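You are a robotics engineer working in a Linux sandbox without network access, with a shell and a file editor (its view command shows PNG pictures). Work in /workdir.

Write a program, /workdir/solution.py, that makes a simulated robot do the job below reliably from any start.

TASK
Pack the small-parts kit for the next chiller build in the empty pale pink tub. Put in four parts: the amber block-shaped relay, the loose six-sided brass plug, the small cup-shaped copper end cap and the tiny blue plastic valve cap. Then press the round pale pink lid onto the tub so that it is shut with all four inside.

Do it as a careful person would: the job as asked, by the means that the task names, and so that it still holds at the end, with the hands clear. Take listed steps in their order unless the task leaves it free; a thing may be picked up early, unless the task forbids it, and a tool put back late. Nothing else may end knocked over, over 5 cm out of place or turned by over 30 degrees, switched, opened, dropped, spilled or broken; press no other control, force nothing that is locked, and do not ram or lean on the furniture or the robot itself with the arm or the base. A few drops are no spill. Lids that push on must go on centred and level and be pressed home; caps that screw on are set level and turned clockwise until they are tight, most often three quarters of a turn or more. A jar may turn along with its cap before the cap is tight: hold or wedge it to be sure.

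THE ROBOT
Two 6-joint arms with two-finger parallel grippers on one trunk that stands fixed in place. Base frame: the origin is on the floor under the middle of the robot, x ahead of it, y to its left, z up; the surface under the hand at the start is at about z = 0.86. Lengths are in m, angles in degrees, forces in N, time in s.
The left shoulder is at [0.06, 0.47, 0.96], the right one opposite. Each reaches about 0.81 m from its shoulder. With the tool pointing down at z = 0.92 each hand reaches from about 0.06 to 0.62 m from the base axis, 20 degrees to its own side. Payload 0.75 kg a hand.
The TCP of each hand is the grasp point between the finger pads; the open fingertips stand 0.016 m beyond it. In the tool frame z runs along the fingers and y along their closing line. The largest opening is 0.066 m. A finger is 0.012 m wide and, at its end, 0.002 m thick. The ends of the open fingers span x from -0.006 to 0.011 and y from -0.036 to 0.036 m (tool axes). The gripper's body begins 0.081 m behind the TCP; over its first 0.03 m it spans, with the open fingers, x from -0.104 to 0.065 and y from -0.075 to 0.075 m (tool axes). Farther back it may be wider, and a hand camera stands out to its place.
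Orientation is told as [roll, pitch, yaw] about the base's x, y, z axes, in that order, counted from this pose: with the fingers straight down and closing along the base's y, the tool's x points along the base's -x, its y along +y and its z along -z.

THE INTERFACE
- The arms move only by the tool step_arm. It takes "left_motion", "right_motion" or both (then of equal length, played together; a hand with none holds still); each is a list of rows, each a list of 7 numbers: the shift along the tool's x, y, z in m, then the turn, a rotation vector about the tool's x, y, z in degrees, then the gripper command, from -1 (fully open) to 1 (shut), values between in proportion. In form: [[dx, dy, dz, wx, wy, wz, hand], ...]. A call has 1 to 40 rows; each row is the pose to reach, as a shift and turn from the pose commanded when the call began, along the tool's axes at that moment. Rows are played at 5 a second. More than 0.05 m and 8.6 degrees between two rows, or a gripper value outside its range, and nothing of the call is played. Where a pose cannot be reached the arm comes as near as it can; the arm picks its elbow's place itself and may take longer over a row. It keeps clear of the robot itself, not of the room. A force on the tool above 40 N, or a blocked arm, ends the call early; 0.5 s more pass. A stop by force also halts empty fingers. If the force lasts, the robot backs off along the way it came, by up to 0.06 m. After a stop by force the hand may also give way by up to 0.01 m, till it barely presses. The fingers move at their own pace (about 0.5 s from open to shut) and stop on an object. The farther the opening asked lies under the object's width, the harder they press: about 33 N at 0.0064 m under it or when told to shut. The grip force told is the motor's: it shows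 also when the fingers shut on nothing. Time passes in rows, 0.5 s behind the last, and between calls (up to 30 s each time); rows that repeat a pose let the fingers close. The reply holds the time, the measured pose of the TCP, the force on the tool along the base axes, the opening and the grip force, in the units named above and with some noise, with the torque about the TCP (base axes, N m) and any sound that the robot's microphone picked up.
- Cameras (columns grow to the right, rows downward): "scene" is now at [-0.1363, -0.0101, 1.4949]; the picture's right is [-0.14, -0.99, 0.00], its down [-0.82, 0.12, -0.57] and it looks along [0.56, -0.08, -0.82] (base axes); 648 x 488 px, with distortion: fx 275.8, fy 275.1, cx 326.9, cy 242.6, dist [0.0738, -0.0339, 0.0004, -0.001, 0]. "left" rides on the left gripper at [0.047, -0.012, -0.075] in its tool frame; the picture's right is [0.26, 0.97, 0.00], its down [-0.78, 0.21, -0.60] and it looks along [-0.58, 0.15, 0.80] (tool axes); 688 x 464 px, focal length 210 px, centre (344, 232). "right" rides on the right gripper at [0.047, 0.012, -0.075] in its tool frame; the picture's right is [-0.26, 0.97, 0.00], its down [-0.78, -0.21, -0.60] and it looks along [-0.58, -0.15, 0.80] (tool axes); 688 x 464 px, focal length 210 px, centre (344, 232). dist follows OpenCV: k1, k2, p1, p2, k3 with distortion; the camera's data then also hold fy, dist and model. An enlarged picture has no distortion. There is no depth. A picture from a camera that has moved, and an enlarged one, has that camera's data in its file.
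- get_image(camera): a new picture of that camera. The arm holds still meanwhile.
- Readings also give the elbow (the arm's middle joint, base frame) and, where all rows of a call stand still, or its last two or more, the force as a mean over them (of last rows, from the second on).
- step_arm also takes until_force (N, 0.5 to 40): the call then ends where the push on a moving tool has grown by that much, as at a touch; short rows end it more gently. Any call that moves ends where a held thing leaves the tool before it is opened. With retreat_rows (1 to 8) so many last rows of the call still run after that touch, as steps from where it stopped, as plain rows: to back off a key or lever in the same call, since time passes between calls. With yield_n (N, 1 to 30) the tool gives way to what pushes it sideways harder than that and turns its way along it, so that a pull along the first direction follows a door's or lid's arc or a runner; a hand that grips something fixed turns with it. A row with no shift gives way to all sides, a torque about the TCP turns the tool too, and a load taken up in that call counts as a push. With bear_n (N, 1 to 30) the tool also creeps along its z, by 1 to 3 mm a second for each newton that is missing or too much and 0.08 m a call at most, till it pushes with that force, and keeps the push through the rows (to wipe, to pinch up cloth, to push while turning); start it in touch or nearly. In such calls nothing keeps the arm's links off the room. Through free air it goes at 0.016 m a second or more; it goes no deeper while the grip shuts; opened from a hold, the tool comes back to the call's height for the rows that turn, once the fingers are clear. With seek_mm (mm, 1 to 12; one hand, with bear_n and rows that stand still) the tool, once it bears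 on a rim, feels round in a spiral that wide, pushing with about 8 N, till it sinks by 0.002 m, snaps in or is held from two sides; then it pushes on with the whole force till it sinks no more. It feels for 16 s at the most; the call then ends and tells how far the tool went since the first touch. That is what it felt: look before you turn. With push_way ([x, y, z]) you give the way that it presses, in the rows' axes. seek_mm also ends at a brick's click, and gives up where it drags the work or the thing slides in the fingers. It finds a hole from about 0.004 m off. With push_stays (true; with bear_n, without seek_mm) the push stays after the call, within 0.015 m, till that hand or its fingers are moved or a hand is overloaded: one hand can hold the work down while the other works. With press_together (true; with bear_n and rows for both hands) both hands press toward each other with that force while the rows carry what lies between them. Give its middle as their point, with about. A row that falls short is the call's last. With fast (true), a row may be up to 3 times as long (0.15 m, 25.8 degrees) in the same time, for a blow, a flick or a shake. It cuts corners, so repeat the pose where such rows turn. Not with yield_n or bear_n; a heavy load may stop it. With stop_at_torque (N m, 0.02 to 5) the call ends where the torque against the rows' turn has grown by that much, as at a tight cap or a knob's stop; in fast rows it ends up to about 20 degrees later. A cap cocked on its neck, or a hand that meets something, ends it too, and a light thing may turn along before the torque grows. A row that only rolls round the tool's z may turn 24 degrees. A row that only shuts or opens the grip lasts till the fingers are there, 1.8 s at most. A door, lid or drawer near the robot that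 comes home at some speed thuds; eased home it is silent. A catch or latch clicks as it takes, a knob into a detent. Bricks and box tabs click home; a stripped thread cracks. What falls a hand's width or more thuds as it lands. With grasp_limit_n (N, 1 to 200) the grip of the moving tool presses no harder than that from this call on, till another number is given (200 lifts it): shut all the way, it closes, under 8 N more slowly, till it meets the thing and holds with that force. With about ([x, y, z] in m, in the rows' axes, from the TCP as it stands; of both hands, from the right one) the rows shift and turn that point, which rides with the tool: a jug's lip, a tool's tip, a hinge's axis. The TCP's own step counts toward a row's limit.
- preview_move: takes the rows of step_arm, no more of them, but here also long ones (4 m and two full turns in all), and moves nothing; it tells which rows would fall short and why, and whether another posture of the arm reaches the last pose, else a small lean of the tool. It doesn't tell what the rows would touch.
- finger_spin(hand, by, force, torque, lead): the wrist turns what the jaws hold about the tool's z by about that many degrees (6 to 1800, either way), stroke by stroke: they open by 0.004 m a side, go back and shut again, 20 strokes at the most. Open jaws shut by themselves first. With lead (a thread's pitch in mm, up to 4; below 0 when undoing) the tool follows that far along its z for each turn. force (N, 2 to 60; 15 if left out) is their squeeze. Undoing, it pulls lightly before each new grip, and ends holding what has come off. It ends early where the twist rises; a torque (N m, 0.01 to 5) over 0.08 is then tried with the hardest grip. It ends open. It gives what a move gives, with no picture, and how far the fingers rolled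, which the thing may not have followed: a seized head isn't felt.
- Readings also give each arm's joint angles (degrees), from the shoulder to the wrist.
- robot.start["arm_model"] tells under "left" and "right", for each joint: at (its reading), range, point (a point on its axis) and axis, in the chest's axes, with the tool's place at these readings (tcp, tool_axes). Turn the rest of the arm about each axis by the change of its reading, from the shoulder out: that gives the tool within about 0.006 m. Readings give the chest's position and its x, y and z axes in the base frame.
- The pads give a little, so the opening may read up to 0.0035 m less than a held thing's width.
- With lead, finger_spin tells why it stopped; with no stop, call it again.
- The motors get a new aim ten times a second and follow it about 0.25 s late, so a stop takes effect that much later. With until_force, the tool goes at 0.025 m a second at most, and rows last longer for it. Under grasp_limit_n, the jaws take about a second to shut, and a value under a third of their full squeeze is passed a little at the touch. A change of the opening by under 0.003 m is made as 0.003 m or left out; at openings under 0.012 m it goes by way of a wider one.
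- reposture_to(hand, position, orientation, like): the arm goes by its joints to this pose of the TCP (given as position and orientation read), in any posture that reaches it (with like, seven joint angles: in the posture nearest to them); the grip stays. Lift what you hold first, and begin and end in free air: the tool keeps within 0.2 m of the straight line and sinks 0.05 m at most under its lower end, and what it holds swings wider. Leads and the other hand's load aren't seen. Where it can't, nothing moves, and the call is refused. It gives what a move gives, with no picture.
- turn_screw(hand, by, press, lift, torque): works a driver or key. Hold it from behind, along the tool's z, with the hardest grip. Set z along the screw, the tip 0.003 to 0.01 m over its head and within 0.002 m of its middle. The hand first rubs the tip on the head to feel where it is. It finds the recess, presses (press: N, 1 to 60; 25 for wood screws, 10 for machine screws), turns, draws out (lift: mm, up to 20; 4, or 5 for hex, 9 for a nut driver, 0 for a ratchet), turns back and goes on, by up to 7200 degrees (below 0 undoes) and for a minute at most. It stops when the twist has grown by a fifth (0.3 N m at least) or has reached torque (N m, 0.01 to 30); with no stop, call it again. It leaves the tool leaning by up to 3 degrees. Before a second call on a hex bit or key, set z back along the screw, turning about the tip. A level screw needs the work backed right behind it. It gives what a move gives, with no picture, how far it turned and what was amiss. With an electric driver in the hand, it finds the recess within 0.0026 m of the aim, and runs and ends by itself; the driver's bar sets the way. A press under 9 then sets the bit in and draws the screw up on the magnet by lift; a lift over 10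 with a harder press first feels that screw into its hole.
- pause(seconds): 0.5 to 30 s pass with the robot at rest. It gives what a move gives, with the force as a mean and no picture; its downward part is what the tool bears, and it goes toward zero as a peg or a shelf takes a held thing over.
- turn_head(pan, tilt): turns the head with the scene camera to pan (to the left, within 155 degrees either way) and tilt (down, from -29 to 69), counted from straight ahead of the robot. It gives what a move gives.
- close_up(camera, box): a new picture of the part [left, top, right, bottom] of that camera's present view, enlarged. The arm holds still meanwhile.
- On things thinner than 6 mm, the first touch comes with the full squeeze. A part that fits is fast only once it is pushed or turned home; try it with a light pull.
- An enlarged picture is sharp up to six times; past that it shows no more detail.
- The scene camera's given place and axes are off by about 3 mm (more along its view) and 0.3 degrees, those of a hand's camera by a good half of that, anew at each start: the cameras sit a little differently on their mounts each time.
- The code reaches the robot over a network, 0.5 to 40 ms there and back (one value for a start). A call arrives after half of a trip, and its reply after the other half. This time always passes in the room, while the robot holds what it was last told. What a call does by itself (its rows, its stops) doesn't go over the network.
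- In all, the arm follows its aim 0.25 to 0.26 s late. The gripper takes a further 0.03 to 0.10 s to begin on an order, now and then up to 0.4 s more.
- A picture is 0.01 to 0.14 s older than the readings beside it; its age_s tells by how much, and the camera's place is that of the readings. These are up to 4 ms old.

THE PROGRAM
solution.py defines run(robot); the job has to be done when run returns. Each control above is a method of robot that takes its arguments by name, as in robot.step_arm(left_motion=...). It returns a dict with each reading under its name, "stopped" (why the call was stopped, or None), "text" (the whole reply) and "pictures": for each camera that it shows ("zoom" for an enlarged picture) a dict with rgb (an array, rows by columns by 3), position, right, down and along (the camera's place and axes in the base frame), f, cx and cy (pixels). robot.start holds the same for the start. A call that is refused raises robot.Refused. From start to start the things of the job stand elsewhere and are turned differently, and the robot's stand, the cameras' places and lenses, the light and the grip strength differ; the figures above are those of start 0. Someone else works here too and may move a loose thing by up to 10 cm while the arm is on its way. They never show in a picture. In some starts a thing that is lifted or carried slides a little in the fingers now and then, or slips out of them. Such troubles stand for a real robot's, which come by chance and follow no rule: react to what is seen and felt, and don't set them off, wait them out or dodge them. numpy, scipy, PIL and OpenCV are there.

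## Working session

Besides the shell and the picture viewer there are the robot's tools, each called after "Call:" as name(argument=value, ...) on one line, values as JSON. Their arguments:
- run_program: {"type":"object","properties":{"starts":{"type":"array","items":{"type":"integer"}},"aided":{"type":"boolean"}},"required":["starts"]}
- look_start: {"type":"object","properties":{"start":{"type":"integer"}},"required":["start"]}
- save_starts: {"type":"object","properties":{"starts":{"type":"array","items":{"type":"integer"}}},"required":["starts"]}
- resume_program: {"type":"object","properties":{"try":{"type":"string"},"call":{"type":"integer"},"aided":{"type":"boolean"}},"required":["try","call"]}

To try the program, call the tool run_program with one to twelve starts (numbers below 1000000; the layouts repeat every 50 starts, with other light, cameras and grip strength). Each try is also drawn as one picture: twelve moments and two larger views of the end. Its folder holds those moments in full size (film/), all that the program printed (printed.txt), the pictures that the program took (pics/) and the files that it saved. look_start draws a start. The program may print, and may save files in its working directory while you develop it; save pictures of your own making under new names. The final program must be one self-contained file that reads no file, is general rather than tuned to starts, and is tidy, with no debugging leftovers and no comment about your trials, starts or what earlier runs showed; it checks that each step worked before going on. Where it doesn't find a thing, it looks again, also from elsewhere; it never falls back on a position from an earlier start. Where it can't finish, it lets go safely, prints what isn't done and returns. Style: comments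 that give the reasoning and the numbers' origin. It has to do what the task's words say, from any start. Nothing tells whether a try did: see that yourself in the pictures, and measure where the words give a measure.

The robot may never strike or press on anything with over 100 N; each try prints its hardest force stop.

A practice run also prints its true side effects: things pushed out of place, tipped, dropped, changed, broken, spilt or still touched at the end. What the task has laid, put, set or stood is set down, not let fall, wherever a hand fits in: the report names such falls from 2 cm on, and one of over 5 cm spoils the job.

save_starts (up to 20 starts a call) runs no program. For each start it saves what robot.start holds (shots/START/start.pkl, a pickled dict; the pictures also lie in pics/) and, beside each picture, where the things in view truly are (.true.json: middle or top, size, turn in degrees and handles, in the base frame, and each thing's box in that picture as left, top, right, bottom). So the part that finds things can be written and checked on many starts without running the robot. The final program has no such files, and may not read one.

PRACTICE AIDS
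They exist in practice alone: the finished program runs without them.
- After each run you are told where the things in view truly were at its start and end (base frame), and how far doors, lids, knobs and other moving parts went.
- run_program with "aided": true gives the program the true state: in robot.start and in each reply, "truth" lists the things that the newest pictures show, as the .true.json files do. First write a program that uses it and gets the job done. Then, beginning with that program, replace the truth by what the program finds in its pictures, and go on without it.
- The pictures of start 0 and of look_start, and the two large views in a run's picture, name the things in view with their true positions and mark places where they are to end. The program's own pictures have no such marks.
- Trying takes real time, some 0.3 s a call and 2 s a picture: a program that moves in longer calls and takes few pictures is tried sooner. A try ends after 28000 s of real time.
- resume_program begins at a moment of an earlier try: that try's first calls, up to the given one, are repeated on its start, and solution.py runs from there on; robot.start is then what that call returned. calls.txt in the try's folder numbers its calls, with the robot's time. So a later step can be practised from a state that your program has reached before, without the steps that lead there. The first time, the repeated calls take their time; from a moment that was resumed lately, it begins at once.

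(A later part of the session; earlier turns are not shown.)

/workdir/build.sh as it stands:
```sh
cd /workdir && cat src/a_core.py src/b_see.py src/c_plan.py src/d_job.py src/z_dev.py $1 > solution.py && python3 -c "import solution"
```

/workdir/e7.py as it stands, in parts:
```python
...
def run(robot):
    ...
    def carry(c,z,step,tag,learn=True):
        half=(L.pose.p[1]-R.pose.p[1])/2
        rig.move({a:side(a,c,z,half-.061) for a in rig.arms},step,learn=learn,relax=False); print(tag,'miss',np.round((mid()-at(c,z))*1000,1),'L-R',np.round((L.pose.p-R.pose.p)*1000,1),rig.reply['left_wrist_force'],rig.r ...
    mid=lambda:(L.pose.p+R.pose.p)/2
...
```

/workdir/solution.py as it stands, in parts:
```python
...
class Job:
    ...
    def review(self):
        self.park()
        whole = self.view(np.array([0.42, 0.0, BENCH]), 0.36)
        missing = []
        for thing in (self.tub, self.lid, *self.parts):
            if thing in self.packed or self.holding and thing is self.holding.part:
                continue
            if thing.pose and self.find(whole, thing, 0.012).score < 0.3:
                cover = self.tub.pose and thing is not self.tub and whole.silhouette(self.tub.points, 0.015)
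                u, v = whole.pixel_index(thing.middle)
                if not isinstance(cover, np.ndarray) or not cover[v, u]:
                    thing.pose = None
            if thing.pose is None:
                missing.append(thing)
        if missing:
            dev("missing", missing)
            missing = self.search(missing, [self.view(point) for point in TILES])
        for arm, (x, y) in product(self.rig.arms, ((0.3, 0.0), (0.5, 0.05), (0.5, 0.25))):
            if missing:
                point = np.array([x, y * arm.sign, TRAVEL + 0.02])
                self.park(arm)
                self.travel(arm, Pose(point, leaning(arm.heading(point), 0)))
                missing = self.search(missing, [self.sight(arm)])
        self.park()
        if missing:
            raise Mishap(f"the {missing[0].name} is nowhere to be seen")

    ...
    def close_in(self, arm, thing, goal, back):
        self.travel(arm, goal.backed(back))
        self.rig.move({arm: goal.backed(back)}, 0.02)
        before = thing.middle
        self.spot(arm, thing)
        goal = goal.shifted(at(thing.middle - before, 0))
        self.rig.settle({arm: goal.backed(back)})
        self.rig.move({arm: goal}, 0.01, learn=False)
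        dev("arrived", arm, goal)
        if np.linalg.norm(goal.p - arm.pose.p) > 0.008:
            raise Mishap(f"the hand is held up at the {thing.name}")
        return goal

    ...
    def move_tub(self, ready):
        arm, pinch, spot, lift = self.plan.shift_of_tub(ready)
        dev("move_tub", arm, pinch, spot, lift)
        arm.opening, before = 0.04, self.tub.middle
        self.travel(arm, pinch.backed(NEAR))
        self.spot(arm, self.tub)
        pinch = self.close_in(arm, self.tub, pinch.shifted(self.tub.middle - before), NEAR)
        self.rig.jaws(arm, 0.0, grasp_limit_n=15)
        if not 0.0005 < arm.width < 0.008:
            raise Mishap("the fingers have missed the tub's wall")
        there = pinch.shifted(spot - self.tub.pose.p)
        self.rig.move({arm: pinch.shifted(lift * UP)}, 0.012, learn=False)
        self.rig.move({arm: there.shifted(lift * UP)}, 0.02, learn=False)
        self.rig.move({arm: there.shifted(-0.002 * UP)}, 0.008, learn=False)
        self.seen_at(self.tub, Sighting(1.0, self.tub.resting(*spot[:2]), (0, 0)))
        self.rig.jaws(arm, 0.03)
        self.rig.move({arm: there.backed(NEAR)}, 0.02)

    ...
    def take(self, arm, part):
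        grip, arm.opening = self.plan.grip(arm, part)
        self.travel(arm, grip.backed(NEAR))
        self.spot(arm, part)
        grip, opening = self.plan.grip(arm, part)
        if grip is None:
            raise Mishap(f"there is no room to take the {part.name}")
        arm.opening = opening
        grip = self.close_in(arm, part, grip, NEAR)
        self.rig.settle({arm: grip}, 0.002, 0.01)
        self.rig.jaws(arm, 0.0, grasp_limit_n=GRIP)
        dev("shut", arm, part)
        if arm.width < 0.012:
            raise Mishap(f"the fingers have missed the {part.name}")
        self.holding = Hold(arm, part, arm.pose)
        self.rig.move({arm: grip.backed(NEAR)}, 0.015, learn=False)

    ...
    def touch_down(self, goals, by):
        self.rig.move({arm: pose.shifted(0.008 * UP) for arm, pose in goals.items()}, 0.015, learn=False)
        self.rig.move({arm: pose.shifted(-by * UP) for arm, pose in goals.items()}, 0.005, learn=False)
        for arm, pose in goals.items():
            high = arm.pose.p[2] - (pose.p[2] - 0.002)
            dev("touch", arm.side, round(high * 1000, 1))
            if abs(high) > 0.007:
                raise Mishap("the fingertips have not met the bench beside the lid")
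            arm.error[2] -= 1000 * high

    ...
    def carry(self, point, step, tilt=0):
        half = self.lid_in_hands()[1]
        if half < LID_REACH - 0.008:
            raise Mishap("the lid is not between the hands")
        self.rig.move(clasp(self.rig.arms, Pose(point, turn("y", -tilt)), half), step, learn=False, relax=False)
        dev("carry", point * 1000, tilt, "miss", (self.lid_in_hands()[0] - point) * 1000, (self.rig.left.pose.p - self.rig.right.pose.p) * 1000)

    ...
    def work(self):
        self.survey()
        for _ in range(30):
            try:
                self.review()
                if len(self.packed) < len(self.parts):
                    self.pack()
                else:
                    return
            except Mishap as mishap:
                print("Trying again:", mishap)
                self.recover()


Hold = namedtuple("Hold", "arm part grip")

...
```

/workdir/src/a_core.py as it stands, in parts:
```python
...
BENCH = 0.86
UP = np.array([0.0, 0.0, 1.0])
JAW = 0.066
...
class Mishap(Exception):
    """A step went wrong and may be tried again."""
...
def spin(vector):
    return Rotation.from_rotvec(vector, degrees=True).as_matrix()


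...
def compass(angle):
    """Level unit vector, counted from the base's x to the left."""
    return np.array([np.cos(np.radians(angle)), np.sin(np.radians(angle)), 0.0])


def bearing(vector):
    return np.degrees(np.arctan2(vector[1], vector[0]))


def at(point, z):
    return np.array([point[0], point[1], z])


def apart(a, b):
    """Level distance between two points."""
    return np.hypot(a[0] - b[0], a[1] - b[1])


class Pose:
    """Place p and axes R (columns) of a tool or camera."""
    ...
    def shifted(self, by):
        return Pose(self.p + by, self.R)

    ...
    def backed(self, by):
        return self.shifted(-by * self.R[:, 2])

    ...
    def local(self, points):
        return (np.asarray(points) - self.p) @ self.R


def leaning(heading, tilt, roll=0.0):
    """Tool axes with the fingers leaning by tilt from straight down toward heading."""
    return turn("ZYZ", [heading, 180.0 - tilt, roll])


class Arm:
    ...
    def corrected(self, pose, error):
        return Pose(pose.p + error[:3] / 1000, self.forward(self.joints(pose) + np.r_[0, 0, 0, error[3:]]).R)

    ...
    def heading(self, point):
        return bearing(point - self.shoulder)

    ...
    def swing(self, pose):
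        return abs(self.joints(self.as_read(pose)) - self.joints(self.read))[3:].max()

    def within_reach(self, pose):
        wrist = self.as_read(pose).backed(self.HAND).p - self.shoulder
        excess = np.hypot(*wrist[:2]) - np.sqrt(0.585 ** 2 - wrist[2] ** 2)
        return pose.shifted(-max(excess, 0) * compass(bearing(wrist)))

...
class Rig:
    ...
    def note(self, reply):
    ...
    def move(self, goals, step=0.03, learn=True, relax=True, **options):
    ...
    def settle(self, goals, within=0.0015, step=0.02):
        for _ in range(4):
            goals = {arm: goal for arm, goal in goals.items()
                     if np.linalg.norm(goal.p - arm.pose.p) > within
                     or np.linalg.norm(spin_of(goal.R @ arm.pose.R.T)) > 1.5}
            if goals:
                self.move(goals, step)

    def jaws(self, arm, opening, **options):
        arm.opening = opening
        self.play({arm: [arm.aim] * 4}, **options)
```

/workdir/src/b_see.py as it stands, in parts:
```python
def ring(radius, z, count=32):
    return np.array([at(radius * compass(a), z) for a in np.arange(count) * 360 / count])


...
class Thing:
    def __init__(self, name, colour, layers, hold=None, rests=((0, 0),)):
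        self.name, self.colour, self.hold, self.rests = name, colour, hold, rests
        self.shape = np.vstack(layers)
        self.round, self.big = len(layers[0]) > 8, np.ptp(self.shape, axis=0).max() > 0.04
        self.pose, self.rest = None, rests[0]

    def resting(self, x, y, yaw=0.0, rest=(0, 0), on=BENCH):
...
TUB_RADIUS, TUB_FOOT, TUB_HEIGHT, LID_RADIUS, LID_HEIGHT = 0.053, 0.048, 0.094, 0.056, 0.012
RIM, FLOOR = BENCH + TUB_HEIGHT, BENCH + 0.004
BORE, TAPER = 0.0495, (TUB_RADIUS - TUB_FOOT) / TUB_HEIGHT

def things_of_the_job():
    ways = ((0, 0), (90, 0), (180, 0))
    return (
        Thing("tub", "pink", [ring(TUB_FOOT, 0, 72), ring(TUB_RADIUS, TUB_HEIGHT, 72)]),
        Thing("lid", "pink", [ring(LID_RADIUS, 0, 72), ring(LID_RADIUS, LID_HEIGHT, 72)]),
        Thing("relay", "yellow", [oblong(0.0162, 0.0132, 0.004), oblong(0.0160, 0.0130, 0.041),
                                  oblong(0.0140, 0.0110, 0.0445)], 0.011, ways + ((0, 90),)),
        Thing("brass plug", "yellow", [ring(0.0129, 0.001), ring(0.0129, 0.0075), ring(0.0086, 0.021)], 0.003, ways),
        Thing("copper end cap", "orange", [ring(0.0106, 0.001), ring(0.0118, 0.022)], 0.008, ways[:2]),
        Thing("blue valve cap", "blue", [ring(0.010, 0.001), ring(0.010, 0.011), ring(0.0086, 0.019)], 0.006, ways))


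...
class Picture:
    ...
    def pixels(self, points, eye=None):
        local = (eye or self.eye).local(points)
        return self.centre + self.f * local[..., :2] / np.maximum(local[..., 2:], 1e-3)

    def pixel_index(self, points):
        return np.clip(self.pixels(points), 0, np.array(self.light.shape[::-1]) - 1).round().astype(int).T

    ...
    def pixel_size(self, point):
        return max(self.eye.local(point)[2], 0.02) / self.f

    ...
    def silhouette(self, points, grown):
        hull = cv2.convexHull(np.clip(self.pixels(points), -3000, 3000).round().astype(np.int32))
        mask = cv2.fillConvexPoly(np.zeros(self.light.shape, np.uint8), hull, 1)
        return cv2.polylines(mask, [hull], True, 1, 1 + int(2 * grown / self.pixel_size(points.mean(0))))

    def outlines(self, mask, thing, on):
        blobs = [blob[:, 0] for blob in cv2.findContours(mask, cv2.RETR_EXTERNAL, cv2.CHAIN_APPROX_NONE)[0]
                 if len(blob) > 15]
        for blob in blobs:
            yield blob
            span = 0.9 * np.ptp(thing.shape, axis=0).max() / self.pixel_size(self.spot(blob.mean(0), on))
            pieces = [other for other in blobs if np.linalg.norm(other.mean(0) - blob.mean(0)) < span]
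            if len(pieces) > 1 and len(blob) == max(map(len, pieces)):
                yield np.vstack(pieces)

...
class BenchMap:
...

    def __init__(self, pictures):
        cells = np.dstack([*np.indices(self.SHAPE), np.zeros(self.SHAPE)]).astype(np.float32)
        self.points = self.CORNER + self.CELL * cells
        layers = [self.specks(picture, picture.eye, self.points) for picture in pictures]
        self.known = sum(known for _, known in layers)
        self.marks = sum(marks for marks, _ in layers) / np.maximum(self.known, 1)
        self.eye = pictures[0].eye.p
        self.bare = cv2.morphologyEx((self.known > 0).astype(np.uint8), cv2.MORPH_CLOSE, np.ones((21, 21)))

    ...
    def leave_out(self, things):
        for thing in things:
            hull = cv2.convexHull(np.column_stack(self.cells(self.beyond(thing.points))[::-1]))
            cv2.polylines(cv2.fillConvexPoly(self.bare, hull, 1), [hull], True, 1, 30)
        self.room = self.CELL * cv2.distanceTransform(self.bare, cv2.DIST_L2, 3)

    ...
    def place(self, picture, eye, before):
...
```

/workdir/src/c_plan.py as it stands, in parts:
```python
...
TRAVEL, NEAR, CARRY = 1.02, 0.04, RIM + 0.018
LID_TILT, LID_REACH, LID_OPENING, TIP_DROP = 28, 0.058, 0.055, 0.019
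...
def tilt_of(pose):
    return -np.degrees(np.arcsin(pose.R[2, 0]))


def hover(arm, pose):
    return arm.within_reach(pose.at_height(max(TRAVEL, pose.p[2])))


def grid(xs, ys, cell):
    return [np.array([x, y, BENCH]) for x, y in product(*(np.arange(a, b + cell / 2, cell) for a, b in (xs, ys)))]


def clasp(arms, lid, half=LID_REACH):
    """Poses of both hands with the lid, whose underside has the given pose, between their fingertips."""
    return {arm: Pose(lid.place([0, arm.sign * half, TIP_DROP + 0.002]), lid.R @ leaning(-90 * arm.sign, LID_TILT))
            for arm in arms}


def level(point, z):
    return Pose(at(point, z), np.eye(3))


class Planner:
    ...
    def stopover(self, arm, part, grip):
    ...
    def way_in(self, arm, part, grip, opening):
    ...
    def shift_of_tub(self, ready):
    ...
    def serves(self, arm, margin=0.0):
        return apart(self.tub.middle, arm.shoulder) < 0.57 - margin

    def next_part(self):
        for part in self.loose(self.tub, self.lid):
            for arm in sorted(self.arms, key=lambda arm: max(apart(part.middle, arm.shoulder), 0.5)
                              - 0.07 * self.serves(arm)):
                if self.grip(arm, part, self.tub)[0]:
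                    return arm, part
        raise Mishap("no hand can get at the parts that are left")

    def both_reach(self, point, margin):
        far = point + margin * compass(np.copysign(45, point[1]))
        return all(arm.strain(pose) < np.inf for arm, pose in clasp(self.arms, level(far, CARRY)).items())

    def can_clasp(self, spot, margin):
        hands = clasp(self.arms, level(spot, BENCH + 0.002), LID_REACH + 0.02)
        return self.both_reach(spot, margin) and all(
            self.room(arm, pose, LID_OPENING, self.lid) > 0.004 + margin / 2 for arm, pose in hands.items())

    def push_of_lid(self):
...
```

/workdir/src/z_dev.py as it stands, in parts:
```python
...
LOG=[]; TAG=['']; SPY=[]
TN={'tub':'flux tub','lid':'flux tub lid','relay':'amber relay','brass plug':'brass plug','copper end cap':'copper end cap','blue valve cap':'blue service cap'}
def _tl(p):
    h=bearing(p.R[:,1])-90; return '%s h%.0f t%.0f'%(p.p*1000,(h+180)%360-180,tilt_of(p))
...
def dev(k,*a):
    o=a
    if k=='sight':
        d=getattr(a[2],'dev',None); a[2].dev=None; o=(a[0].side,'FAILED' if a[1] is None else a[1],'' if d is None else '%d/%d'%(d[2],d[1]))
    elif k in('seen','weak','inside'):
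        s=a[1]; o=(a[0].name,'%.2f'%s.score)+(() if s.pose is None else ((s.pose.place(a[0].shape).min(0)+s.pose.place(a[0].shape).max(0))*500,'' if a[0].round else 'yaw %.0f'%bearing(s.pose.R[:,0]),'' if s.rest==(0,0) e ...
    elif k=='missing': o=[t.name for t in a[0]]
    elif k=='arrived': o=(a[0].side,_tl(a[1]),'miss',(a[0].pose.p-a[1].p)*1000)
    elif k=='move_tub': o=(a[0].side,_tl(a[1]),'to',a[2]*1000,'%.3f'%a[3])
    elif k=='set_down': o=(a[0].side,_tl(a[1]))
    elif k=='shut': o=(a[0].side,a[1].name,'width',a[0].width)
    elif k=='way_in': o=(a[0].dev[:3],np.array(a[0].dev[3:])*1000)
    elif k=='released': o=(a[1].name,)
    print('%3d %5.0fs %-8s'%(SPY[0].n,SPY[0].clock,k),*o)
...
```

```bash
cd /workdir && cat > src/d_job.py <<'EOF'


TILES = [np.array([x, y, BENCH]) for x in (0.28, 0.43, 0.58) for y in (-0.23, 0.0, 0.23)]
GRIP, SQUEEZE = 14, 11
Hold = namedtuple("Hold", "arm part grip")


class Job:
    def __init__(self, robot):
        self.robot, self.rig = robot, Rig(robot)
        self.tub, self.lid, self.shut_tub, *self.parts = things_of_the_job()
        self.packed, self.areas = [], {}
        self.holding = None
        self.lid_on = self.lid_fast = False
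        self.scene = self.bench = self.plan = None

    # ---- looking

    def view(self, point, half=0.17):
        (u, v), w = self.scene.pixels(point), half / self.scene.pixel_size(point)
        box = [int(u - w), int(v - 0.75 * w), int(u + w), int(v + 0.75 * w)]
        return Picture(self.robot.close_up(camera="scene", box=box)["pictures"]["zoom"])

    def sight(self, arm):
        picture = Picture(self.robot.get_image(camera=arm.side)["pictures"][arm.side])
        mount = Pose(arm.read.local(picture.eye.p), arm.read.R.T @ picture.eye.R)

        def eye(error):
            tool = arm.corrected(arm.read, error)
            return Pose(tool.place(mount.p), tool.R @ mount.R)

        error = self.bench.place(picture, eye, arm.error)
        dev("sight", arm, error, self.bench)
        if error is not None:
            arm.error = error
        picture.eye = eye(arm.error)
        return picture

    def find(self, picture, thing, within=None):
        behind = self.tub.points if self.tub.pose and thing not in (self.tub, self.shut_tub) else None
        if within is None:
            return picture.find(thing, thing.rests, behind=behind)
        if behind is not None and np.linalg.norm(thing.middle - picture.eye.p) < np.linalg.norm(
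                self.tub.middle - picture.eye.p):
            behind = None
        return picture.find(thing, [thing.rest], thing.middle, within, behind=behind)

    def search(self, things, pictures):
        for thing in things:
            best = max((self.find(picture, thing) for picture in pictures), key=lambda sighting: sighting.score)
            dev("seen" if best.score > thing.sure else "weak", thing, best)
            if best.score > thing.sure:
                thing.pose, thing.rest = best.pose, best.rest
        return [thing for thing in things if thing.pose is None]

    def search_by_hand(self, missing):
        for arm, (x, y) in product(self.rig.arms, ((0.5, 0.05), (0.3, 0.0), (0.5, 0.25))):
            if missing:
                point = np.array([x, y * arm.sign, TRAVEL + 0.02])
                self.park(arm)
                self.travel(arm, Pose(point, leaning(arm.heading(point), 0)))
                missing = self.search(missing, [self.sight(arm)])
        return missing

    def survey(self):
        self.park()
        self.rig.note(self.robot.turn_head(pan=0, tilt=48))
        self.scene = Picture(self.robot.get_image(camera="scene")["pictures"]["scene"])
        tiles, things = [self.view(point) for point in TILES], [self.tub, self.lid, *self.parts]
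        missing = self.search(things, tiles)
        self.bench = BenchMap(tiles)
        self.plan = Planner(self.rig.arms, self.bench, self.tub, self.lid, self.parts)
        for arm, (x, y) in product(self.rig.arms, ((0.32, 0.27), (0.38, 0.2))):
            if not arm.error.any():
                point = np.array([x, y * arm.sign, TRAVEL])
                self.rig.move({arm: Pose(point, leaning(arm.heading(point), -15))})
                missing = self.search(missing, [self.sight(arm)])
        self.search_by_hand(missing)
        self.bench.leave_out([thing for thing in things if thing.pose])

    def review(self):
        self.park()
        whole = self.view(np.array([0.42, 0.0, BENCH]), 0.36)
        held = [self.holding.part] if self.holding else []
        things = [thing for thing in (self.tub, self.lid, *self.parts) if thing not in self.packed + held]
        for thing in things:
            if thing.pose and self.find(whole, thing, 0.012).score < 0.3 and not (
                    thing is not self.tub and self.tub.pose and whole.hides(self.tub, thing)):
                thing.pose = None
        missing = [thing for thing in things if thing.pose is None]
        if missing:
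            dev("missing", missing)
            missing = self.search_by_hand(self.search(missing, [self.view(point) for point in TILES]))
        if self.tub in missing or self.lid in missing:
            raise Mishap(f"the {missing[0].name} is nowhere to be seen")
        if missing:
            self.look_for_strays(missing)
        self.packed = self.search(self.packed, [whole])
        self.park()

    def look_for_strays(self, missing):
        arm = min(self.rig.arms, key=lambda arm: apart(self.tub.middle, arm.shoulder))
        self.park(arm)
        self.travel(arm, Pose(self.tub.middle, leaning(arm.heading(self.tub.middle) + 120, -20)))
        before = self.areas
        self.look_inside(arm)
        for part in missing:
            if self.areas[part.colour] < before.get(part.colour, 0) + 1e-4:
                self.areas = before
                raise Mishap(f"the {part.name} is nowhere to be seen")
            self.packed.append(part)

    def look_inside(self, arm):
        picture = self.sight(arm)
        floor = np.array([at(spot, 0) for spot in grid((-0.044, 0.044), (-0.044, 0.044), 0.002)])
        floor = floor[np.linalg.norm(floor, axis=1) < 0.045]
        u, v = picture.pixel_index(at(self.tub.middle, FLOOR + 0.02) + floor)
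        filled = {part.colour: floor[picture.masks[part.colour][v, u] > 0] for part in self.parts}
        self.areas = {colour: len(spots) * 0.002 ** 2 for colour, spots in filled.items()}
        self.plan.filled = np.vstack([*filled.values(), filled["yellow"]])
        dev("colours", {k: round(v * 1e6) for k, v in self.areas.items()})

    def spot(self, arm, thing):
        picture = self.sight(arm)
        if thing is not self.tub:
            tub = self.find(picture, self.tub, 0.12)
            if tub.score > 0.5 and apart(tub.pose.p, self.tub.middle) > 0.025:
                self.tub.pose = tub.pose
                raise Mishap("the tub has been moved")
        sighting = self.find(picture, thing, 0.02)
        if sighting.score < 0.3:
            dev("weak", thing, sighting)
            sighting = self.find(self.view(thing.middle), thing, 0.02)
        dev("seen", thing, sighting)
        before, thing.pose = thing.middle, sighting.pose if sighting.score > 0.3 else None
        if thing.pose is None:
            raise Mishap(f"the {thing.name} is not where it was")
        return at(thing.middle - before, 0)

    # ---- moving

    def rise(self, arms):
        low = {arm: hover(arm, arm.pose) for arm in arms if arm.pose.p[2] < TRAVEL - 0.015}
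        if low:
            self.rig.move(low)

    def travel(self, arm, pose):
        self.rise([arm])
        self.rig.move({arm: hover(arm, pose)}, 0.04)

    def park(self, *but):
        goals = {arm: Pose([0.3, 0.5 * arm.sign, 1.08], leaning(-30 * arm.sign, 0))
                 for arm in self.rig.arms if arm not in but}
        goals = {arm: goal for arm, goal in goals.items() if np.linalg.norm(goal.p - arm.pose.p) > 0.03}
        if goals:
            self.rise(goals)
            self.rig.move(goals, 0.045, learn=False)

    def look_over(self, arm, thing, goal, back=NEAR):
        self.travel(arm, goal.backed(back))
        return goal.shifted(self.spot(arm, thing))

    def close_in(self, arm, thing, goal, back=NEAR):
        if apart(arm.pose.p, hover(arm, goal.backed(back)).p) > 0.01 or arm.swing(goal) > 10:
            self.travel(arm, goal.backed(back))
        self.rig.move({arm: goal.backed(back)}, 0.02)
        goal = goal.shifted(self.spot(arm, thing))
        self.rig.settle({arm: goal.backed(back)})
        self.rig.move({arm: goal}, 0.01, learn=False)
        dev("arrived", arm, goal)
        if np.linalg.norm(goal.p - arm.pose.p) > 0.008:
            raise Mishap(f"the hand is held up at the {thing.name}")
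        return goal

    # ---- the tub

    def move_tub(self, ready):
        arm, pinch, spot, lift = self.plan.shift_of_tub(ready)
        dev("move_tub", arm, pinch, spot, lift)
        arm.opening = 0.04
        pinch = self.close_in(arm, self.tub, self.look_over(arm, self.tub, pinch))
        self.rig.jaws(arm, 0.0, grasp_limit_n=15)
        dev("shut", arm, self.tub)
        if not 0.0005 < arm.width < 0.008:
            raise Mishap("the fingers have missed the tub's wall")
        there = pinch.shifted(spot - self.tub.pose.p)
        self.rig.move({arm: pinch.shifted(lift * UP)}, 0.012, learn=False)
        self.rig.move({arm: there.shifted(lift * UP)}, 0.02, learn=False)
        self.rig.move({arm: there.shifted(-0.002 * UP)}, 0.008, learn=False)
        self.tub.pose = level(spot, BENCH)
        self.rig.jaws(arm, 0.03)
        self.rig.move({arm: there.backed(NEAR)}, 0.02)

    # ---- the parts

    def take(self, arm, part):
        grip, arm.opening = self.plan.grip(arm, part)
        self.look_over(arm, part, grip)
        grip, opening = self.plan.grip(arm, part)
        if grip is None:
            raise Mishap(f"there is no room to take the {part.name}")
        arm.opening = opening
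        grip = self.close_in(arm, part, grip)
        self.rig.settle({arm: grip}, 0.002, 0.01)
        self.rig.jaws(arm, 0.0, grasp_limit_n=GRIP)
        dev("shut", arm, part)
        if arm.width < 0.012:
            raise Mishap(f"the fingers have missed the {part.name}")
        self.holding = Hold(arm, part, arm.pose)
        self.rig.move({arm: grip.backed(NEAR)}, 0.015, learn=False)

    def lower(self, arm, goal, left):
        for pose in map(goal.backed, np.linspace(left, 0, 2 + int(left / 0.009))[1:]):
            self.rig.move({arm: pose}, 0.005, learn=False)
            dev("arrived", arm, pose)
            if arm.pose.p[2] - pose.p[2] > 0.003:
                break

    def set_down(self):
        arm, part, grip = self.holding
        there = self.plan.stopover(arm, part, grip)
        dev("set_down", arm, there)
        self.travel(arm, there.backed(NEAR))
        self.rig.move({arm: there.backed(NEAR)}, 0.02)
        self.sight(arm)
        self.rig.move({arm: there.backed(0.008)}, 0.01, learn=False)
        self.lower(arm, there.shifted(-0.002 * UP), 0.008)
        self.rig.jaws(arm, arm.width + 0.02)
        part.pose = Pose(at(there.place(grip.local(part.pose.p)), part.pose.p[2]), there.R @ grip.R.T @ part.pose.R)
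        self.holding = None
        self.rig.move({arm: there.backed(NEAR)}, 0.02)

    def put_in(self):
        arm, part, grip = self.holding
        opening = arm.width + 0.005
        inside, back = self.plan.way_in(arm, part, grip, opening)
        if inside is None:
            return self.set_down()
        dev("way_in", self.plan)
        inside = self.look_over(arm, self.tub, inside, back)
        left = max(FLOOR + 0.046 - inside.place(grip.local(part.points))[:, 2].min(), 0)
        inside = self.close_in(arm, self.tub, inside.backed(left), back - left).backed(-left)
        self.lower(arm, inside, left)
        self.rig.jaws(arm, opening)
        self.holding, part.pose = None, None
        self.packed.append(part)
        dev("released", self, part)
        self.rig.move({arm: arm.pose.backed(0.022)}, 0.01, learn=False)
        self.rig.jaws(arm, opening + 0.01)
        self.rig.move({arm: inside.backed(back)}, 0.015, learn=False)
        self.rig.jaws(arm, JAW)
        self.look_inside(arm)

    def pack(self):
        if not self.holding:
            arm, part = self.plan.next_part()

            def ready(margin):
                return self.plan.serves(arm, margin) and self.plan.grip(arm, part)[0]

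            if not ready(0):
                return self.move_tub(ready)
            self.take(arm, part)
        arm, part, grip = self.holding
        if part.big and (tilt_of(grip) > 15 or arm.width > 0.029) and apart(part.middle, arm.shoulder) > 0.54:
            self.set_down()
        else:
            self.put_in()

    # ---- the lid

    def touch_bench(self, goals):
        self.rig.move({arm: pose.shifted(0.008 * UP) for arm, pose in goals.items()}, 0.015, learn=False)
        self.rig.move({arm: pose.shifted(-0.011 * UP) for arm, pose in goals.items()}, 0.005, learn=False)
        for arm, pose in goals.items():
            high = arm.pose.p[2] - (pose.p[2] - 0.002)
            dev("touch", arm.side, round(high * 1000, 1))
            if abs(high) > 0.007:
                raise Mishap("the fingertips have not met the bench beside the lid")
            arm.error[2] -= 1000 * high

    def push_lid(self, arm, first, way):
        dev("push", arm.side, _tl(first), way * 1000)
        arm.opening = LID_OPENING
        first = self.look_over(arm, self.lid, first.shifted(0.012 * UP))
        first = self.close_in(arm, self.lid, first).shifted(-0.012 * UP)
        self.touch_bench({arm: first})
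        self.rig.move({arm: first}, 0.005, learn=False)
        self.rig.move({arm: first.shifted(way)}, 0.012, learn=False)
        ahead = compass(bearing(way))
        self.lid.pose = self.lid.pose.shifted(way - 0.02 * ahead)
        self.rig.move({arm: first.shifted(way - 0.015 * ahead + 0.015 * UP)}, 0.015, learn=False)

    def lid_in_hands(self):
        left, right = (arm.pose.p for arm in self.rig.arms)
        return (left + right) / 2 - (TIP_DROP + 0.002) * UP, np.linalg.norm(left - right) / 2

    def lid_is_held(self):
        return self.rig.left.force.any() and abs(self.lid_in_hands()[1] - LID_REACH) < 0.007

    def carry(self, point, step=0.008, R=np.eye(3)):
        if not self.lid_is_held():
            raise Mishap("the lid is not between the hands")
        self.rig.move(clasp(self.rig.arms, Pose(point, R), self.lid_in_hands()[1]), step, learn=False, relax=False)
        dev("carry", point * 1000, "miss", (self.lid_in_hands()[0] - point) * 1000, (self.rig.left.pose.p - self.rig.right.pose.p) * 1000)

    def hands_beside(self, lid):
        for arm in self.rig.arms:
            arm.opening = LID_OPENING
        goals = clasp(self.rig.arms, lid, LID_REACH + 0.04)
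        self.rig.move({arm: hover(arm, pose) for arm, pose in goals.items()}, 0.04)

    def squeeze(self, lid):
        self.rig.move(clasp(self.rig.arms, lid, LID_REACH - 0.002), 0.005, learn=False)
        for arm in self.rig.arms:
            arm.force = np.array([0.0, -SQUEEZE * arm.sign, 0.0])
        self.rig.move({arm: arm.pose for arm in self.rig.arms}, learn=False)
        self.carry(at(self.lid_in_hands()[0], CARRY))

    def let_go(self):
        for arm in self.rig.arms:
            arm.force = np.zeros(3)
        self.rig.move({arm: arm.pose.shifted([0, 0.025 * arm.sign, 0]) for arm in self.rig.arms}, 0.008, learn=False)

    def lay_down(self, spot):
        self.carry(at(self.lid_in_hands()[0], CARRY))
        self.carry(at(spot, CARRY))
        self.carry(at(spot, BENCH - 0.003))
        self.let_go()
        self.lid.pose = level(spot, BENCH)

    def tub_below(self):
        under = self.lid_in_hands()[0]
        picture = self.view(at(self.tub.middle, BENCH + 0.06), 0.2)
        sighting = picture.find(self.tub, [self.tub.rest], self.tub.middle, 0.13,
                                behind=level(under, under[2]).place(self.lid.shape))
        dev("seen", self.tub, sighting)
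        if sighting.score < 0.25:
            raise Mishap("the tub is not to be seen under the lid")
        return sighting.pose

    def seat_lid(self):
        for way in map(compass, (0, 180, 90, 270)):
            for _ in range(4):
                self.tub.pose = self.tub_below()
                if not self.plan.both_reach(self.tub.middle, 0.0):
                    raise Mishap("the tub is out of reach of both hands")
                if apart(self.tub.middle, self.lid_in_hands()[0]) < 0.004:
                    break
                self.carry(at(self.tub.middle, CARRY))
            else:
                raise Mishap("the tub does not stay under the lid")
            rim, tipped = at(self.tub.middle, RIM), spin(8 * np.cross(way, UP))
            self.carry(rim - 0.007 * way + 0.014 * UP, 0.005, tipped)
            self.carry(rim - 0.007 * way + 0.002 * UP, 0.003, tipped)
            self.carry(rim + 0.004 * way + 0.002 * UP, 0.003, tipped)
            self.carry(rim + 0.004 * way - 0.004 * UP, 0.002)
            self.carry(rim + 0.003 * way - 0.010 * UP, 0.003)
            if self.snapped() or self.lid_in_hands()[0][2] < RIM - 0.004:
                self.tub.pose = self.shut_tub.pose = level(self.lid_in_hands()[0], BENCH)
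                self.lid_on = True
                return self.let_go()
            self.carry(at(self.lid_in_hands()[0], CARRY), 0.005)
        raise Mishap("the lid does not drop over the rim")

    def put_lid_on(self):
        plan = self.plan

        def ready(margin):
            return plan.both_reach(self.tub.middle, 2 * margin) and (
                plan.can_clasp(self.lid.middle, 0.0) or plan.push_of_lid())

        if not ready(0.005):
            return self.move_tub(ready)
        if not plan.can_clasp(self.lid.middle, 0.0):
            return self.push_lid(*plan.push_of_lid())
        self.hands_beside(self.lid.pose)
        self.spot(self.rig.left, self.lid)
        self.rig.move(clasp(self.rig.arms, self.lid.pose.shifted(0.06 * UP), LID_REACH + 0.03), 0.02)
        for arm in self.rig.arms:
            self.spot(arm, self.lid)
        self.touch_bench(clasp(self.rig.arms, self.lid.pose, LID_REACH + 0.02))
        self.squeeze(self.lid.pose)
        self.seat_lid()

    def snapped(self):
        self.lid_fast |= "snap" in self.rig.heard
        return self.lid_fast

    def find_shut_tub(self):
        sighting = self.find(self.view(self.shut_tub.middle, 0.2), self.shut_tub, 0.13)
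        dev("seen", self.shut_tub, sighting)
        if sighting.score < 0.3:
            raise Mishap("the lid is not on the tub")
        self.tub.pose = self.shut_tub.pose = sighting.pose

    def press_lid(self):
        rig = self.rig
        self.find_shut_tub()
        for arm in rig.arms:
            arm.opening = 0.04
        top = at(self.tub.middle, SEAT + LID_HEIGHT + TIP_DROP)
        tips = {arm: Pose(top + [0, 0.042 * arm.sign, 0], leaning(-90 * arm.sign, 40)) for arm in rig.arms}
        self.rise(rig.arms)
        rig.move({arm: pose.shifted([0, 0.015 * arm.sign, 0.04]) for arm, pose in tips.items()})
        self.find_shut_tub()
        if apart(top, self.tub.middle) > 0.006:
            raise Mishap("the tub has been moved")
        rig.move({arm: pose.shifted(0.012 * UP) for arm, pose in tips.items()}, 0.01)
        rig.move({arm: pose.shifted(-0.004 * UP) for arm, pose in tips.items()}, 0.004, learn=False)
        for force in (7, 12, 17, 22, 26):
            if not self.snapped():
                for arm in rig.arms:
                    arm.force = -force * UP
                rig.move({arm: arm.pose for arm in rig.arms}, learn=False, relax=False)
                dev("press", force, [_tl(a.pose) for a in rig.arms], rig.reply["left_wrist_force"], rig.reply["right_wrist_force"])
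        for arm in rig.arms:
            arm.force = np.zeros(3)
        rig.move({arm: pose.shifted([0, 0.015 * arm.sign, 0.04]) for arm, pose in tips.items()}, 0.01, learn=False)

    def pull_lid(self):
        self.park()
        self.find_shut_tub()
        lid = level(self.tub.middle, SEAT + 0.003)
        self.hands_beside(lid)
        self.rig.move(clasp(self.rig.arms, lid, LID_REACH + 0.02), 0.015)
        self.squeeze(lid)
        self.lid_fast = apart(self.tub_below().p, self.tub.middle) > 0.01
        if self.lid_fast:
            self.carry(lid.p - 0.003 * UP, 0.004)
            self.let_go()
        else:
            self.lid_on = False
            self.lay_down(self.lid.middle)

    # ---- the whole

    def step(self):
        if not self.lid_on:
            self.review()
            if len(self.packed) < len(self.parts):
                self.pack()
            else:
                self.rig.heard = ""
                self.put_lid_on()
        elif not self.snapped():
            self.press_lid()
            if not self.snapped():
                self.pull_lid()
        else:
            self.park()
            self.find_shut_tub()
            return True

    def recover(self):
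        if self.lid_is_held():
            self.lay_down(self.lid.middle)
        for arm in self.rig.arms:
            arm.force = np.zeros(3)
            if self.holding and arm is self.holding.arm and arm.width < 0.012:
                self.holding.part.pose, self.holding = None, None
            if arm.opening == 0 and not self.holding:
                self.rig.jaws(arm, 0.03)
            if arm.pose.p[2] < TRAVEL - 0.015:
                inside = self.tub.pose and apart(arm.pose.p, self.tub.middle) < 0.04
                back = RIM + 0.05 - arm.pose.p[2] if inside else NEAR
                self.rig.move({arm: arm.within_reach(arm.pose.backed(back))}, 0.015, learn=False)

    def work(self):
        self.survey()
        for _ in range(30):
            try:
                if self.step():
                    return print("The four parts are in the tub and its lid is shut.")
            except Mishap as mishap:
                print("Trying again:", mishap)
                self.plan.troubles += 1
                if self.plan.troubles > 5:
                    return
                self.recover()


def run(robot):
    Job(robot).work()
EOF
python3 - <<'EOF'
b=open('/workdir/src/b_see.py').read()
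b=b.replace('''        Thing("relay",''','''        Thing("shut tub", "pink", [ring(TUB_FOOT, 0, 72), ring(LID_RADIUS, SEAT - BENCH, 72),
                                   ring(LID_RADIUS, SEAT - BENCH + LID_HEIGHT, 72)]),
        Thing("relay",''')
b=b.replace("RIM, FLOOR = BENCH + TUB_HEIGHT, BENCH + 0.004\n","RIM, FLOOR, SEAT = BENCH + TUB_HEIGHT, BENCH + 0.004, BENCH + TUB_HEIGHT - 0.0075\n")
b=b.replace("        self.pose, self.rest = None, rests[0]\n","        self.sure = 0.4 if colour == \"pink\" else 0.6\n        self.pose, self.rest = None, rests[0]\n")
b=b.replace('''    def outlines(self, mask''','''    def hides(self, front, thing):
        u, v = self.pixel_index(thing.middle)
        return self.silhouette(front.points, 0.015)[v, u]

    def outlines(self, mask''')
open('/workdir/src/b_see.py','w').write(b)
z=open('/workdir/src/z_dev.py').read()
z=z.replace("TN={'tub'","TN={'shut tub':'flux tub','tub'")
z=z.replace("    if k=='sight':","    if k=='weak' and a[1].score<.25 and a[0].pose is None: return\n    if k=='sight':")
open('/workdir/src/z_dev.py','w').write(z)
EOF
sh build.sh
```

```text
(no output)
```

Call:
run_program(starts=[0,1,6], aided=true)

```text
start 0: the program ran to its end; ended at 492 s after 305 calls; force stops 0; side effects: none; picture: runs/017_start0/film.png
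truly, at the start (base frame, m): amber relay middle [0.662, -0.106, 0.882], turned -127.0 degrees; brass plug middle [0.419, 0.021, 0.871], turned 164.0 degrees; flux tub middle [0.537, -0.04, 0.907], turned -88.0 degrees; blue service cap middle [0.302, -0.161, 0.87], turned 145.0 degrees; copper end cap middle [0.432, 0.161, 0.871], turned -153.0 degrees
truly, at the end (base frame, m): flux tub top [0.33, -0.025, 0.864], turned -99.0 degrees; flux tub middle [0.33, -0.025, 0.907], turned -99.0 degrees; insulating tape middle [0.57, 0.6, 0.869], turned -90.0 degrees; nut driver middle [0.56, 0.33, 0.875], turned -86.0 degrees; sponge middle [0.6, -0.62, 0.876]; test card middle [0.62, -0.46, 0.86], turned -87.0 degrees; cross screwdriver middle [0.62, 0.34, 0.875], turned -93.0 degrees
truly, parts that move: press ram slides from 0 (shut) to 45 (open) mm: -0 at the start, -0 to -0 on the way, -0 at the end; leak tester gauge needle turns from 0 (shut) to 270 (open) degrees: -0 at the start, -0 to -0 on the way, -0 at the end
e [457. -49. 866.] tilt 0 yaw -101.0
258   425s touch    left 2.5
258   425s touch    right 0.6
Trying again: the lid is not between the hands
265   437s missing  tub lid
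274   437s seen     tub 0.53 [321.7 -22.4 907. ]    | true [325. -26. 907.] tilt 0 yaw -98.0
274   437s seen     lid 0.56 [446.4 -29.8 866. ]    | true [452. -33. 866.] tilt 0 yaw -101.0
274   437s weak     brass plug 0.38 [ 635.9 -179.3  872.9]  (90, 0)  | true [309. -36. 903.] tilt 0 yaw 140.0
276   442s sight    left [-4.6 -1.7 -4.3  1.5 -0.  -1.2] 62/63
276   442s seen     lid 0.97 [447.5 -29.8 866. ]    | true [452. -33. 866.] tilt 0 yaw -101.0
278   445s sight    left [-5.9 -1.  -3.5  1.2 -0.1 -1. ] 54/58
278   445s seen     lid 0.75 [447.6 -29.9 866. ]    | true [452. -33. 866.] tilt 0 yaw -101.0
279   445s sight    right [-7.6  2.7 -7.1 -3.3  1.1  0. ] 45/47
279   445s seen     lid 0.74 [446.6 -28.8 866. ]    | true [452. -33. 866.] tilt 0 yaw -101.0
281   450s touch    left -1.5
281   450s touch    right -0.7
284   457s carry    [449.  -31.8 972. ] miss [ 0.8 -2.  -3.6] [ -0.3 114.3  16.8]
285   457s seen     tub 0.98 [321.4 -22.6 907. ]    | true [325. -26. 907.] tilt 0 yaw -98.0
286   461s carry    [321.4 -22.6 972. ] miss [-1.4  1.3 -4.2] [  0.7 114.4  -0.5]
287   461s seen     tub 0.43 [321.2 -22.3 907. ]    | true [325. -26. 907.] tilt 0 yaw -98.0
288   464s carry    [314.2 -22.3 968. ] miss [-3.5  1.2 -5.2] [  0.5 115.5   1.2]
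289   466s carry    [314.2 -22.3 956. ] miss [-4.3  0.4 -0.1] [  0.4 115.6   0.9]
290   468s carry    [325.2 -22.3 956. ] miss [-2.8 -1.6  0.4] [  0.9 115.9   0.7]
291   472s carry    [325.2 -22.3 950. ] miss [ 0.5 -2.1  1.6] [  1.3 114.2   3.2]
292   474s carry    [324.2 -22.3 944. ] miss [ 0.3 -0.8  2.8] [  0.8 114.3  -2. ]
294   476s seen     shut tub 0.96 [326.  -21.7 909.2]    | true [330. -24. 907.] tilt 0 yaw -98.0
297   479s seen     shut tub 0.80 [326.1 -21.6 909.2]    | true [330. -24. 907.] tilt 0 yaw -98.0
300   484s press    7 ['[326.9  19.3 977.4] h-90 t40', '[326.8 -63.1 978.1] h90 t40'] [-1.7, 1.0, 3.0] [7.6, 7.4, 8.0]
301   485s press    12 ['[326.8  19.3 976.8] h-90 t40', '[326.6 -63.2 977.6] h90 t40'] [3.4, -4.5, 8.6] [6.5, 8.9, 11.3]
   [call 302 heard snap]
302   486s press    17 ['[326.5  19.8 975.6] h-90 t40', '[325.8 -63.3 976.6] h90 t40'] [4.5, -6.1, 12.6] [7.2, 8.0, 15.9]
305   492s seen     shut tub 0.93 [325.4 -21.7 909.2]    | true [330. -25. 907.] tilt 0 yaw -99.0
The four parts are in the tub and its lid is shut.
cpu 40

start 1: the program ran to its end; ended at 286 s after 199 calls; force stops 0; side effects: none; picture: runs/017_start1/film.png
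truly, at the start (base frame, m): amber relay middle [0.617, -0.072, 0.882], turned -23.0 degrees; brass plug middle [0.361, 0.21, 0.871], turned -22.0 degrees; flux tub middle [0.566, 0.07, 0.907], turned -75.0 degrees; blue service cap middle [0.335, 0.039, 0.87], turned 102.0 degrees; copper end cap middle [0.488, 0.192, 0.871], turned 20.0 degrees; sponge middle [0.6, -0.57, 0.876]; measuring jug middle [0.65, -0.75, 0.932], turned -90.0 degrees
truly, at the end (base frame, m): amber relay middle [0.54, -0.236, 0.874], turned -6.0 degrees; flux tub top [0.354, -0.089, 0.864], turned -66.0 degrees; brass plug middle [0.361, 0.21, 0.871], turned -22.0 degrees; flux tub middle [0.354, -0.089, 0.907], turned -66.0 degrees; blue service cap middle [0.335, 0.039, 0.87], turned 102.0 degrees; copper end cap middle [0.488, 0.192, 0.871], turned 20.0 degrees; flux tub lid middle [0.47, -0.2, 0.866], turned -90.0 degrees; nut driver middle [0.56, 0.38, 0.875], turned -86.0 degrees; insulating tape middle [0.57, 0.65, 0.869], turned -90.0 degrees; cross screwdriver middle [0.62, 0.39, 0.875], turned -93.0 degrees; parts scale tare button middle [0.684, 0.575, 0.879], slid to -0.0 (shut 0.0, open 0.002); slim copper u-bend middle [0.739, 0.068, 0.866], turned -87.0 degrees
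truly, parts that move: press ram slides from 0 (shut) to 45 (open) mm: -0 at the start, -0 to -0 on the way, -0 at the end; yellow vent button slides from 0 (shut) to 3 (open) mm: -0 at the start, -0 to -0 on the way, -0 at the end; parts scale tare button slides from 0 (shut) to 2 (open) mm: -0 at the start, -0 to -0 on the way, -0 at the end
  -3.3 -0.4 -1.7 -0.3] 25/37
141   202s weak     relay 0.48 [ 538.2 -231.1  873.2] yaw -5 (90, 0)  | true [ 540. -236.  874.] tilt 90 yaw -6.0
143   204s sight    right [ 4.6  2.2 -0.8  0.6 -0.7 -0. ] 32/41
145   208s sight    right [ 1.8  3.1 -0.5 -0.7 -0.8 -0.2] 25/46
145   208s weak     relay 0.56 [ 541.3 -231.1  873.2] yaw -7 (90, 0)  | true [ 540. -236.  874.] tilt 90 yaw -6.0
147   215s sight    right [-0.8  7.2 -0.9 -1.  -0.7 -0.3] 64/76
147   215s colours  {'yellow': 0, 'orange': 0, 'blue': 0}
Trying again: the relay is nowhere to be seen
149   220s missing  relay
158   220s weak     relay 0.33 [ 536.8 -228.2  876.2] yaw 72 (0, 90)  | true [ 540. -236.  874.] tilt 90 yaw -6.0
160   225s sight    left [-3.9 -1.2 -1.8  0.1 -1.3  3.7] 82/85
162   227s sight    left [-3.8 -1.5 -1.2  0.1 -1.2  3.7] 49/50
164   231s sight    left [-3.5 -0.4 -2.  -0.1 -1.5  3.8] 34/54
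167   237s sight    right [-0.1  1.9 -3.3 -0.5 -1.5 -0.5] 27/39
167   237s weak     relay 0.48 [ 538.6 -230.9  873.2] yaw -5 (90, 0)  | true [ 540. -236.  874.] tilt 90 yaw -6.0
169   240s sight    right [ 0.4  4.6 -2.1 -1.  -0.7 -0.3] 29/35
171   243s sight    right [ 0.9  6.3 -0.7 -1.3 -0.5 -0.2] 30/49
171   243s weak     relay 0.54 [ 536.6 -231.9  884.2] yaw 85   | true [ 540. -236.  874.] tilt 90 yaw -6.0
173   250s sight    right [-0.3  7.1 -0.8 -0.8 -0.8 -0.3] 66/80
173   250s colours  {'yellow': 0, 'orange': 0, 'blue': 0}
Trying again: the relay is nowhere to be seen
175   256s missing  relay
184   256s weak     relay 0.33 [ 536.8 -228.2  876.2] yaw 90 (0, 90)  | true [ 540. -236.  874.] tilt 90 yaw -6.0
186   260s sight    left [-3.4 -0.8 -1.7 -0.1 -1.3  3.6] 72/78
188   263s sight    left [-2.8 -0.9 -1.  -0.3 -1.3  3.7] 55/58
188   263s weak     relay 0.39 [ 541.3 -235.5  873.2] yaw 1 (90, 0)  | true [ 540. -236.  874.] tilt 90 yaw -6.0
190   266s sight    left [-3.3 -0.6 -2.2 -0.1 -1.4  3.6] 29/45
193   273s sight    right [-0.3  3.9 -3.2 -1.1 -1.2 -0.6] 23/40
193   273s weak     relay 0.53 [ 539.9 -230.9  873.2] yaw -5 (90, 0)  | true [ 540. -236.  874.] tilt 90 yaw -6.0
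195   275s sight    right [ 0.8  4.9 -2.3 -0.9 -0.6 -0.4] 32/37
197   279s sight    right [-1.7  4.6 -0.8 -1.2 -1.3 -0.4] 29/50
197   279s weak     relay 0.55 [ 539.  -229.4  876.2] yaw 72 (0, 90)  | true [ 540. -236.  874.] tilt 90 yaw -6.0
199   286s sight    right [-0.7  7.3 -1.3 -1.  -0.7 -0.3] 68/78
199   286s colours  {'yellow': 0, 'orange': 0, 'blue': 0}
Trying again: the relay is nowhere to be seen
cpu 37

start 6: the program ran to its end; ended at 395 s after 238 calls; force stops 0; side effects: none; picture: runs/017_start6/film.png
truly, at the start (base frame, m): amber relay middle [0.611, -0.074, 0.882], turned 130.0 degrees; brass plug middle [0.443, 0.052, 0.871], turned 145.0 degrees; flux tub middle [0.423, -0.102, 0.907], turned 101.0 degrees; blue service cap middle [0.23, -0.033, 0.87], turned 103.0 degrees; copper end cap middle [0.295, 0.083, 0.871], turned -84.0 degrees; flux tub lid middle [0.42, -0.25, 0.866], turned -90.0 degrees; filter drier middle [0.595, -0.228, 0.888], turned -160.0 degrees; nut driver middle [0.51, 0.33, 0.875], turned -86.0 degrees
truly, at the end (base frame, m): flux tub top [0.33, 0.006, 0.864], turned 99.0 degrees; flux tub middle [0.33, 0.006, 0.907], turned 99.0 degrees; insulating tape middle [0.52, 0.6, 0.869], turned -90.0 degrees; nut driver middle [0.51, 0.33, 0.875], turned -86.0 degrees; sponge middle [0.55, -0.62, 0.876]; test card middle [0.57, -0.46, 0.86], turned -87.0 degrees; cross screwdriver middle [0.57, 0.34, 0.875], turned -93.0 degrees; brass flare cap middle [0.619, -0.294, 0.888], turned -160.0 degrees; rubber stamp middle [0.69, -0.46, 0.899], turned -90.0 degrees; adjustable spanner middle [0.645, 0.33, 0.868], turned -84.0 degrees; measuring jug middle [0.6, -0.8, 0.932], turned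 -90.0 degrees; filter drier middle [0.595, -0.228, 0.888], turned -160.0 degrees
truly, parts that move: press ram slides from 0 (shut) to 45 (open) mm: -0 at the start, -0 to -0 on the way, -0 at the end; leak tester gauge needle turns from 0 (shut) to 270 (open) degrees: -0 at the start, -0 to -0 on the way, -0 at the end; coupler release sleeve slides from 0 (shut) to 6 (open) mm: -0 at the start, -0 to -0 on the way, -0 at the end; yellow vent button slides from 0 (shut) to 3 (open) mm: -0 at the start, -0 to -0 on the way, -0 at the end
5   316s seen     lid 0.78 [ 420.1 -247.   866. ]    | true [ 420. -250.  866.] tilt 0 yaw -90.0
198   320s sight    right [ 1.7  3.2 -1.3 -1.4 -0.8 -2.4] 25/37
198   320s seen     lid 0.64 [ 419.4 -246.9  866. ]    | true [ 420. -250.  866.] tilt 0 yaw -90.0
199   323s arrived  right [ 408.1 -324.1  893. ] h82 t10 miss [-1.6  0.9 -0.3]
201   326s touch    right -2.3
207   339s weak     brass plug 0.38 [ 593.5 -178.8  872.9]  (90, 0)  | true [319. -26. 875.] tilt 103 yaw -145.0
209   344s sight    left [-2.3  0.1  3.8 -3.5 -1.6 -0.3] 13/16
209   344s seen     lid 0.88 [445.  -41.1 866. ]    | true [446. -43. 866.] tilt 0 yaw -87.0
211   346s sight    left [-1.3  1.8  4.  -2.7 -2.  -0.9] 27/30
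211   346s seen     lid 0.68 [444.9 -40.8 866. ]    | true [446. -43. 866.] tilt 0 yaw -87.0
212   346s sight    right [-1.   5.1 -2.6 -1.2 -0.5 -2.5] 35/40
212   346s seen     lid 0.78 [444.5 -39.8 866. ]    | true [446. -43. 866.] tilt 0 yaw -87.0
214   352s touch    left -2.1
214   352s touch    right -1.2
217   359s carry    [445.6 -40.1 972. ] miss [ 0.2  2.1 -1.1] [  1.1 116.4 -15.3]
218   359s seen     tub 0.95 [327.   7. 907.]    | true [327.   5. 907.] tilt 0 yaw 98.0
219   364s carry    [327.   7. 972.] miss [1.4 0.9 1.8] [  0.4 119.6  -2.6]
220   364s seen     tub 0.44 [326.5   7.1 907. ]    | true [327.   5. 907.] tilt 0 yaw 98.0
221   366s carry    [319.5   7.1 968. ] miss [-2.9  1.   0.4] [  1.6 119.3  -3.6]
222   368s carry    [319.5   7.1 956. ] miss [-3.2  0.5  1.2] [  0.6 119.1   1.8]
223   370s carry    [330.5   7.1 956. ] miss [-5.4  2.4 -1.1] [  0.4 119.   -3.4]
224   375s carry    [330.5   7.1 950. ] miss [-1.7  2.  -1.4] [ -1.3 118.8  -5. ]
225   376s carry    [329.5   7.1 944. ] miss [0.3 0.3 1.3] [ -0.9 119.2   1.2]
227   378s seen     shut tub 0.96 [330.    6.7 909.2]    | true [331.   5. 907.] tilt 0 yaw 99.0
230   382s seen     shut tub 0.88 [330.    6.7 909.2]    | true [331.   5. 907.] tilt 0 yaw 99.0
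233   387s press    7 ['[330.7  48.3 976.9] h-90 t41', '[329.7 -34.6 976.9] h90 t40'] [4.9, -5.1, 8.7] [-2.8, -2.6, 2.4]
234   388s press    12 ['[330.2  48.6 976. ] h-90 t41', '[329.2 -34.5 976.7] h90 t40'] [7.1, -10.9, 12.8] [-0.6, 2.7, 7.3]
   [call 235 heard snap]
235   389s press    17 ['[330.   48.9 975.5] h-90 t41', '[329.2 -34.7 975.4] h90 t40'] [6.8, -10.0, 16.6] [6.9, 4.8, 13.5]
238   395s seen     shut tub 0.99 [329.3   7.5 909.2]    | true [330.   6. 907.] tilt 0 yaw 99.0
The four parts are in the tub and its lid is shut.
cpu 33
```

```bash
cd /workdir; ls runs | tail -3
```

```text
017_start0
017_start1
017_start6
```

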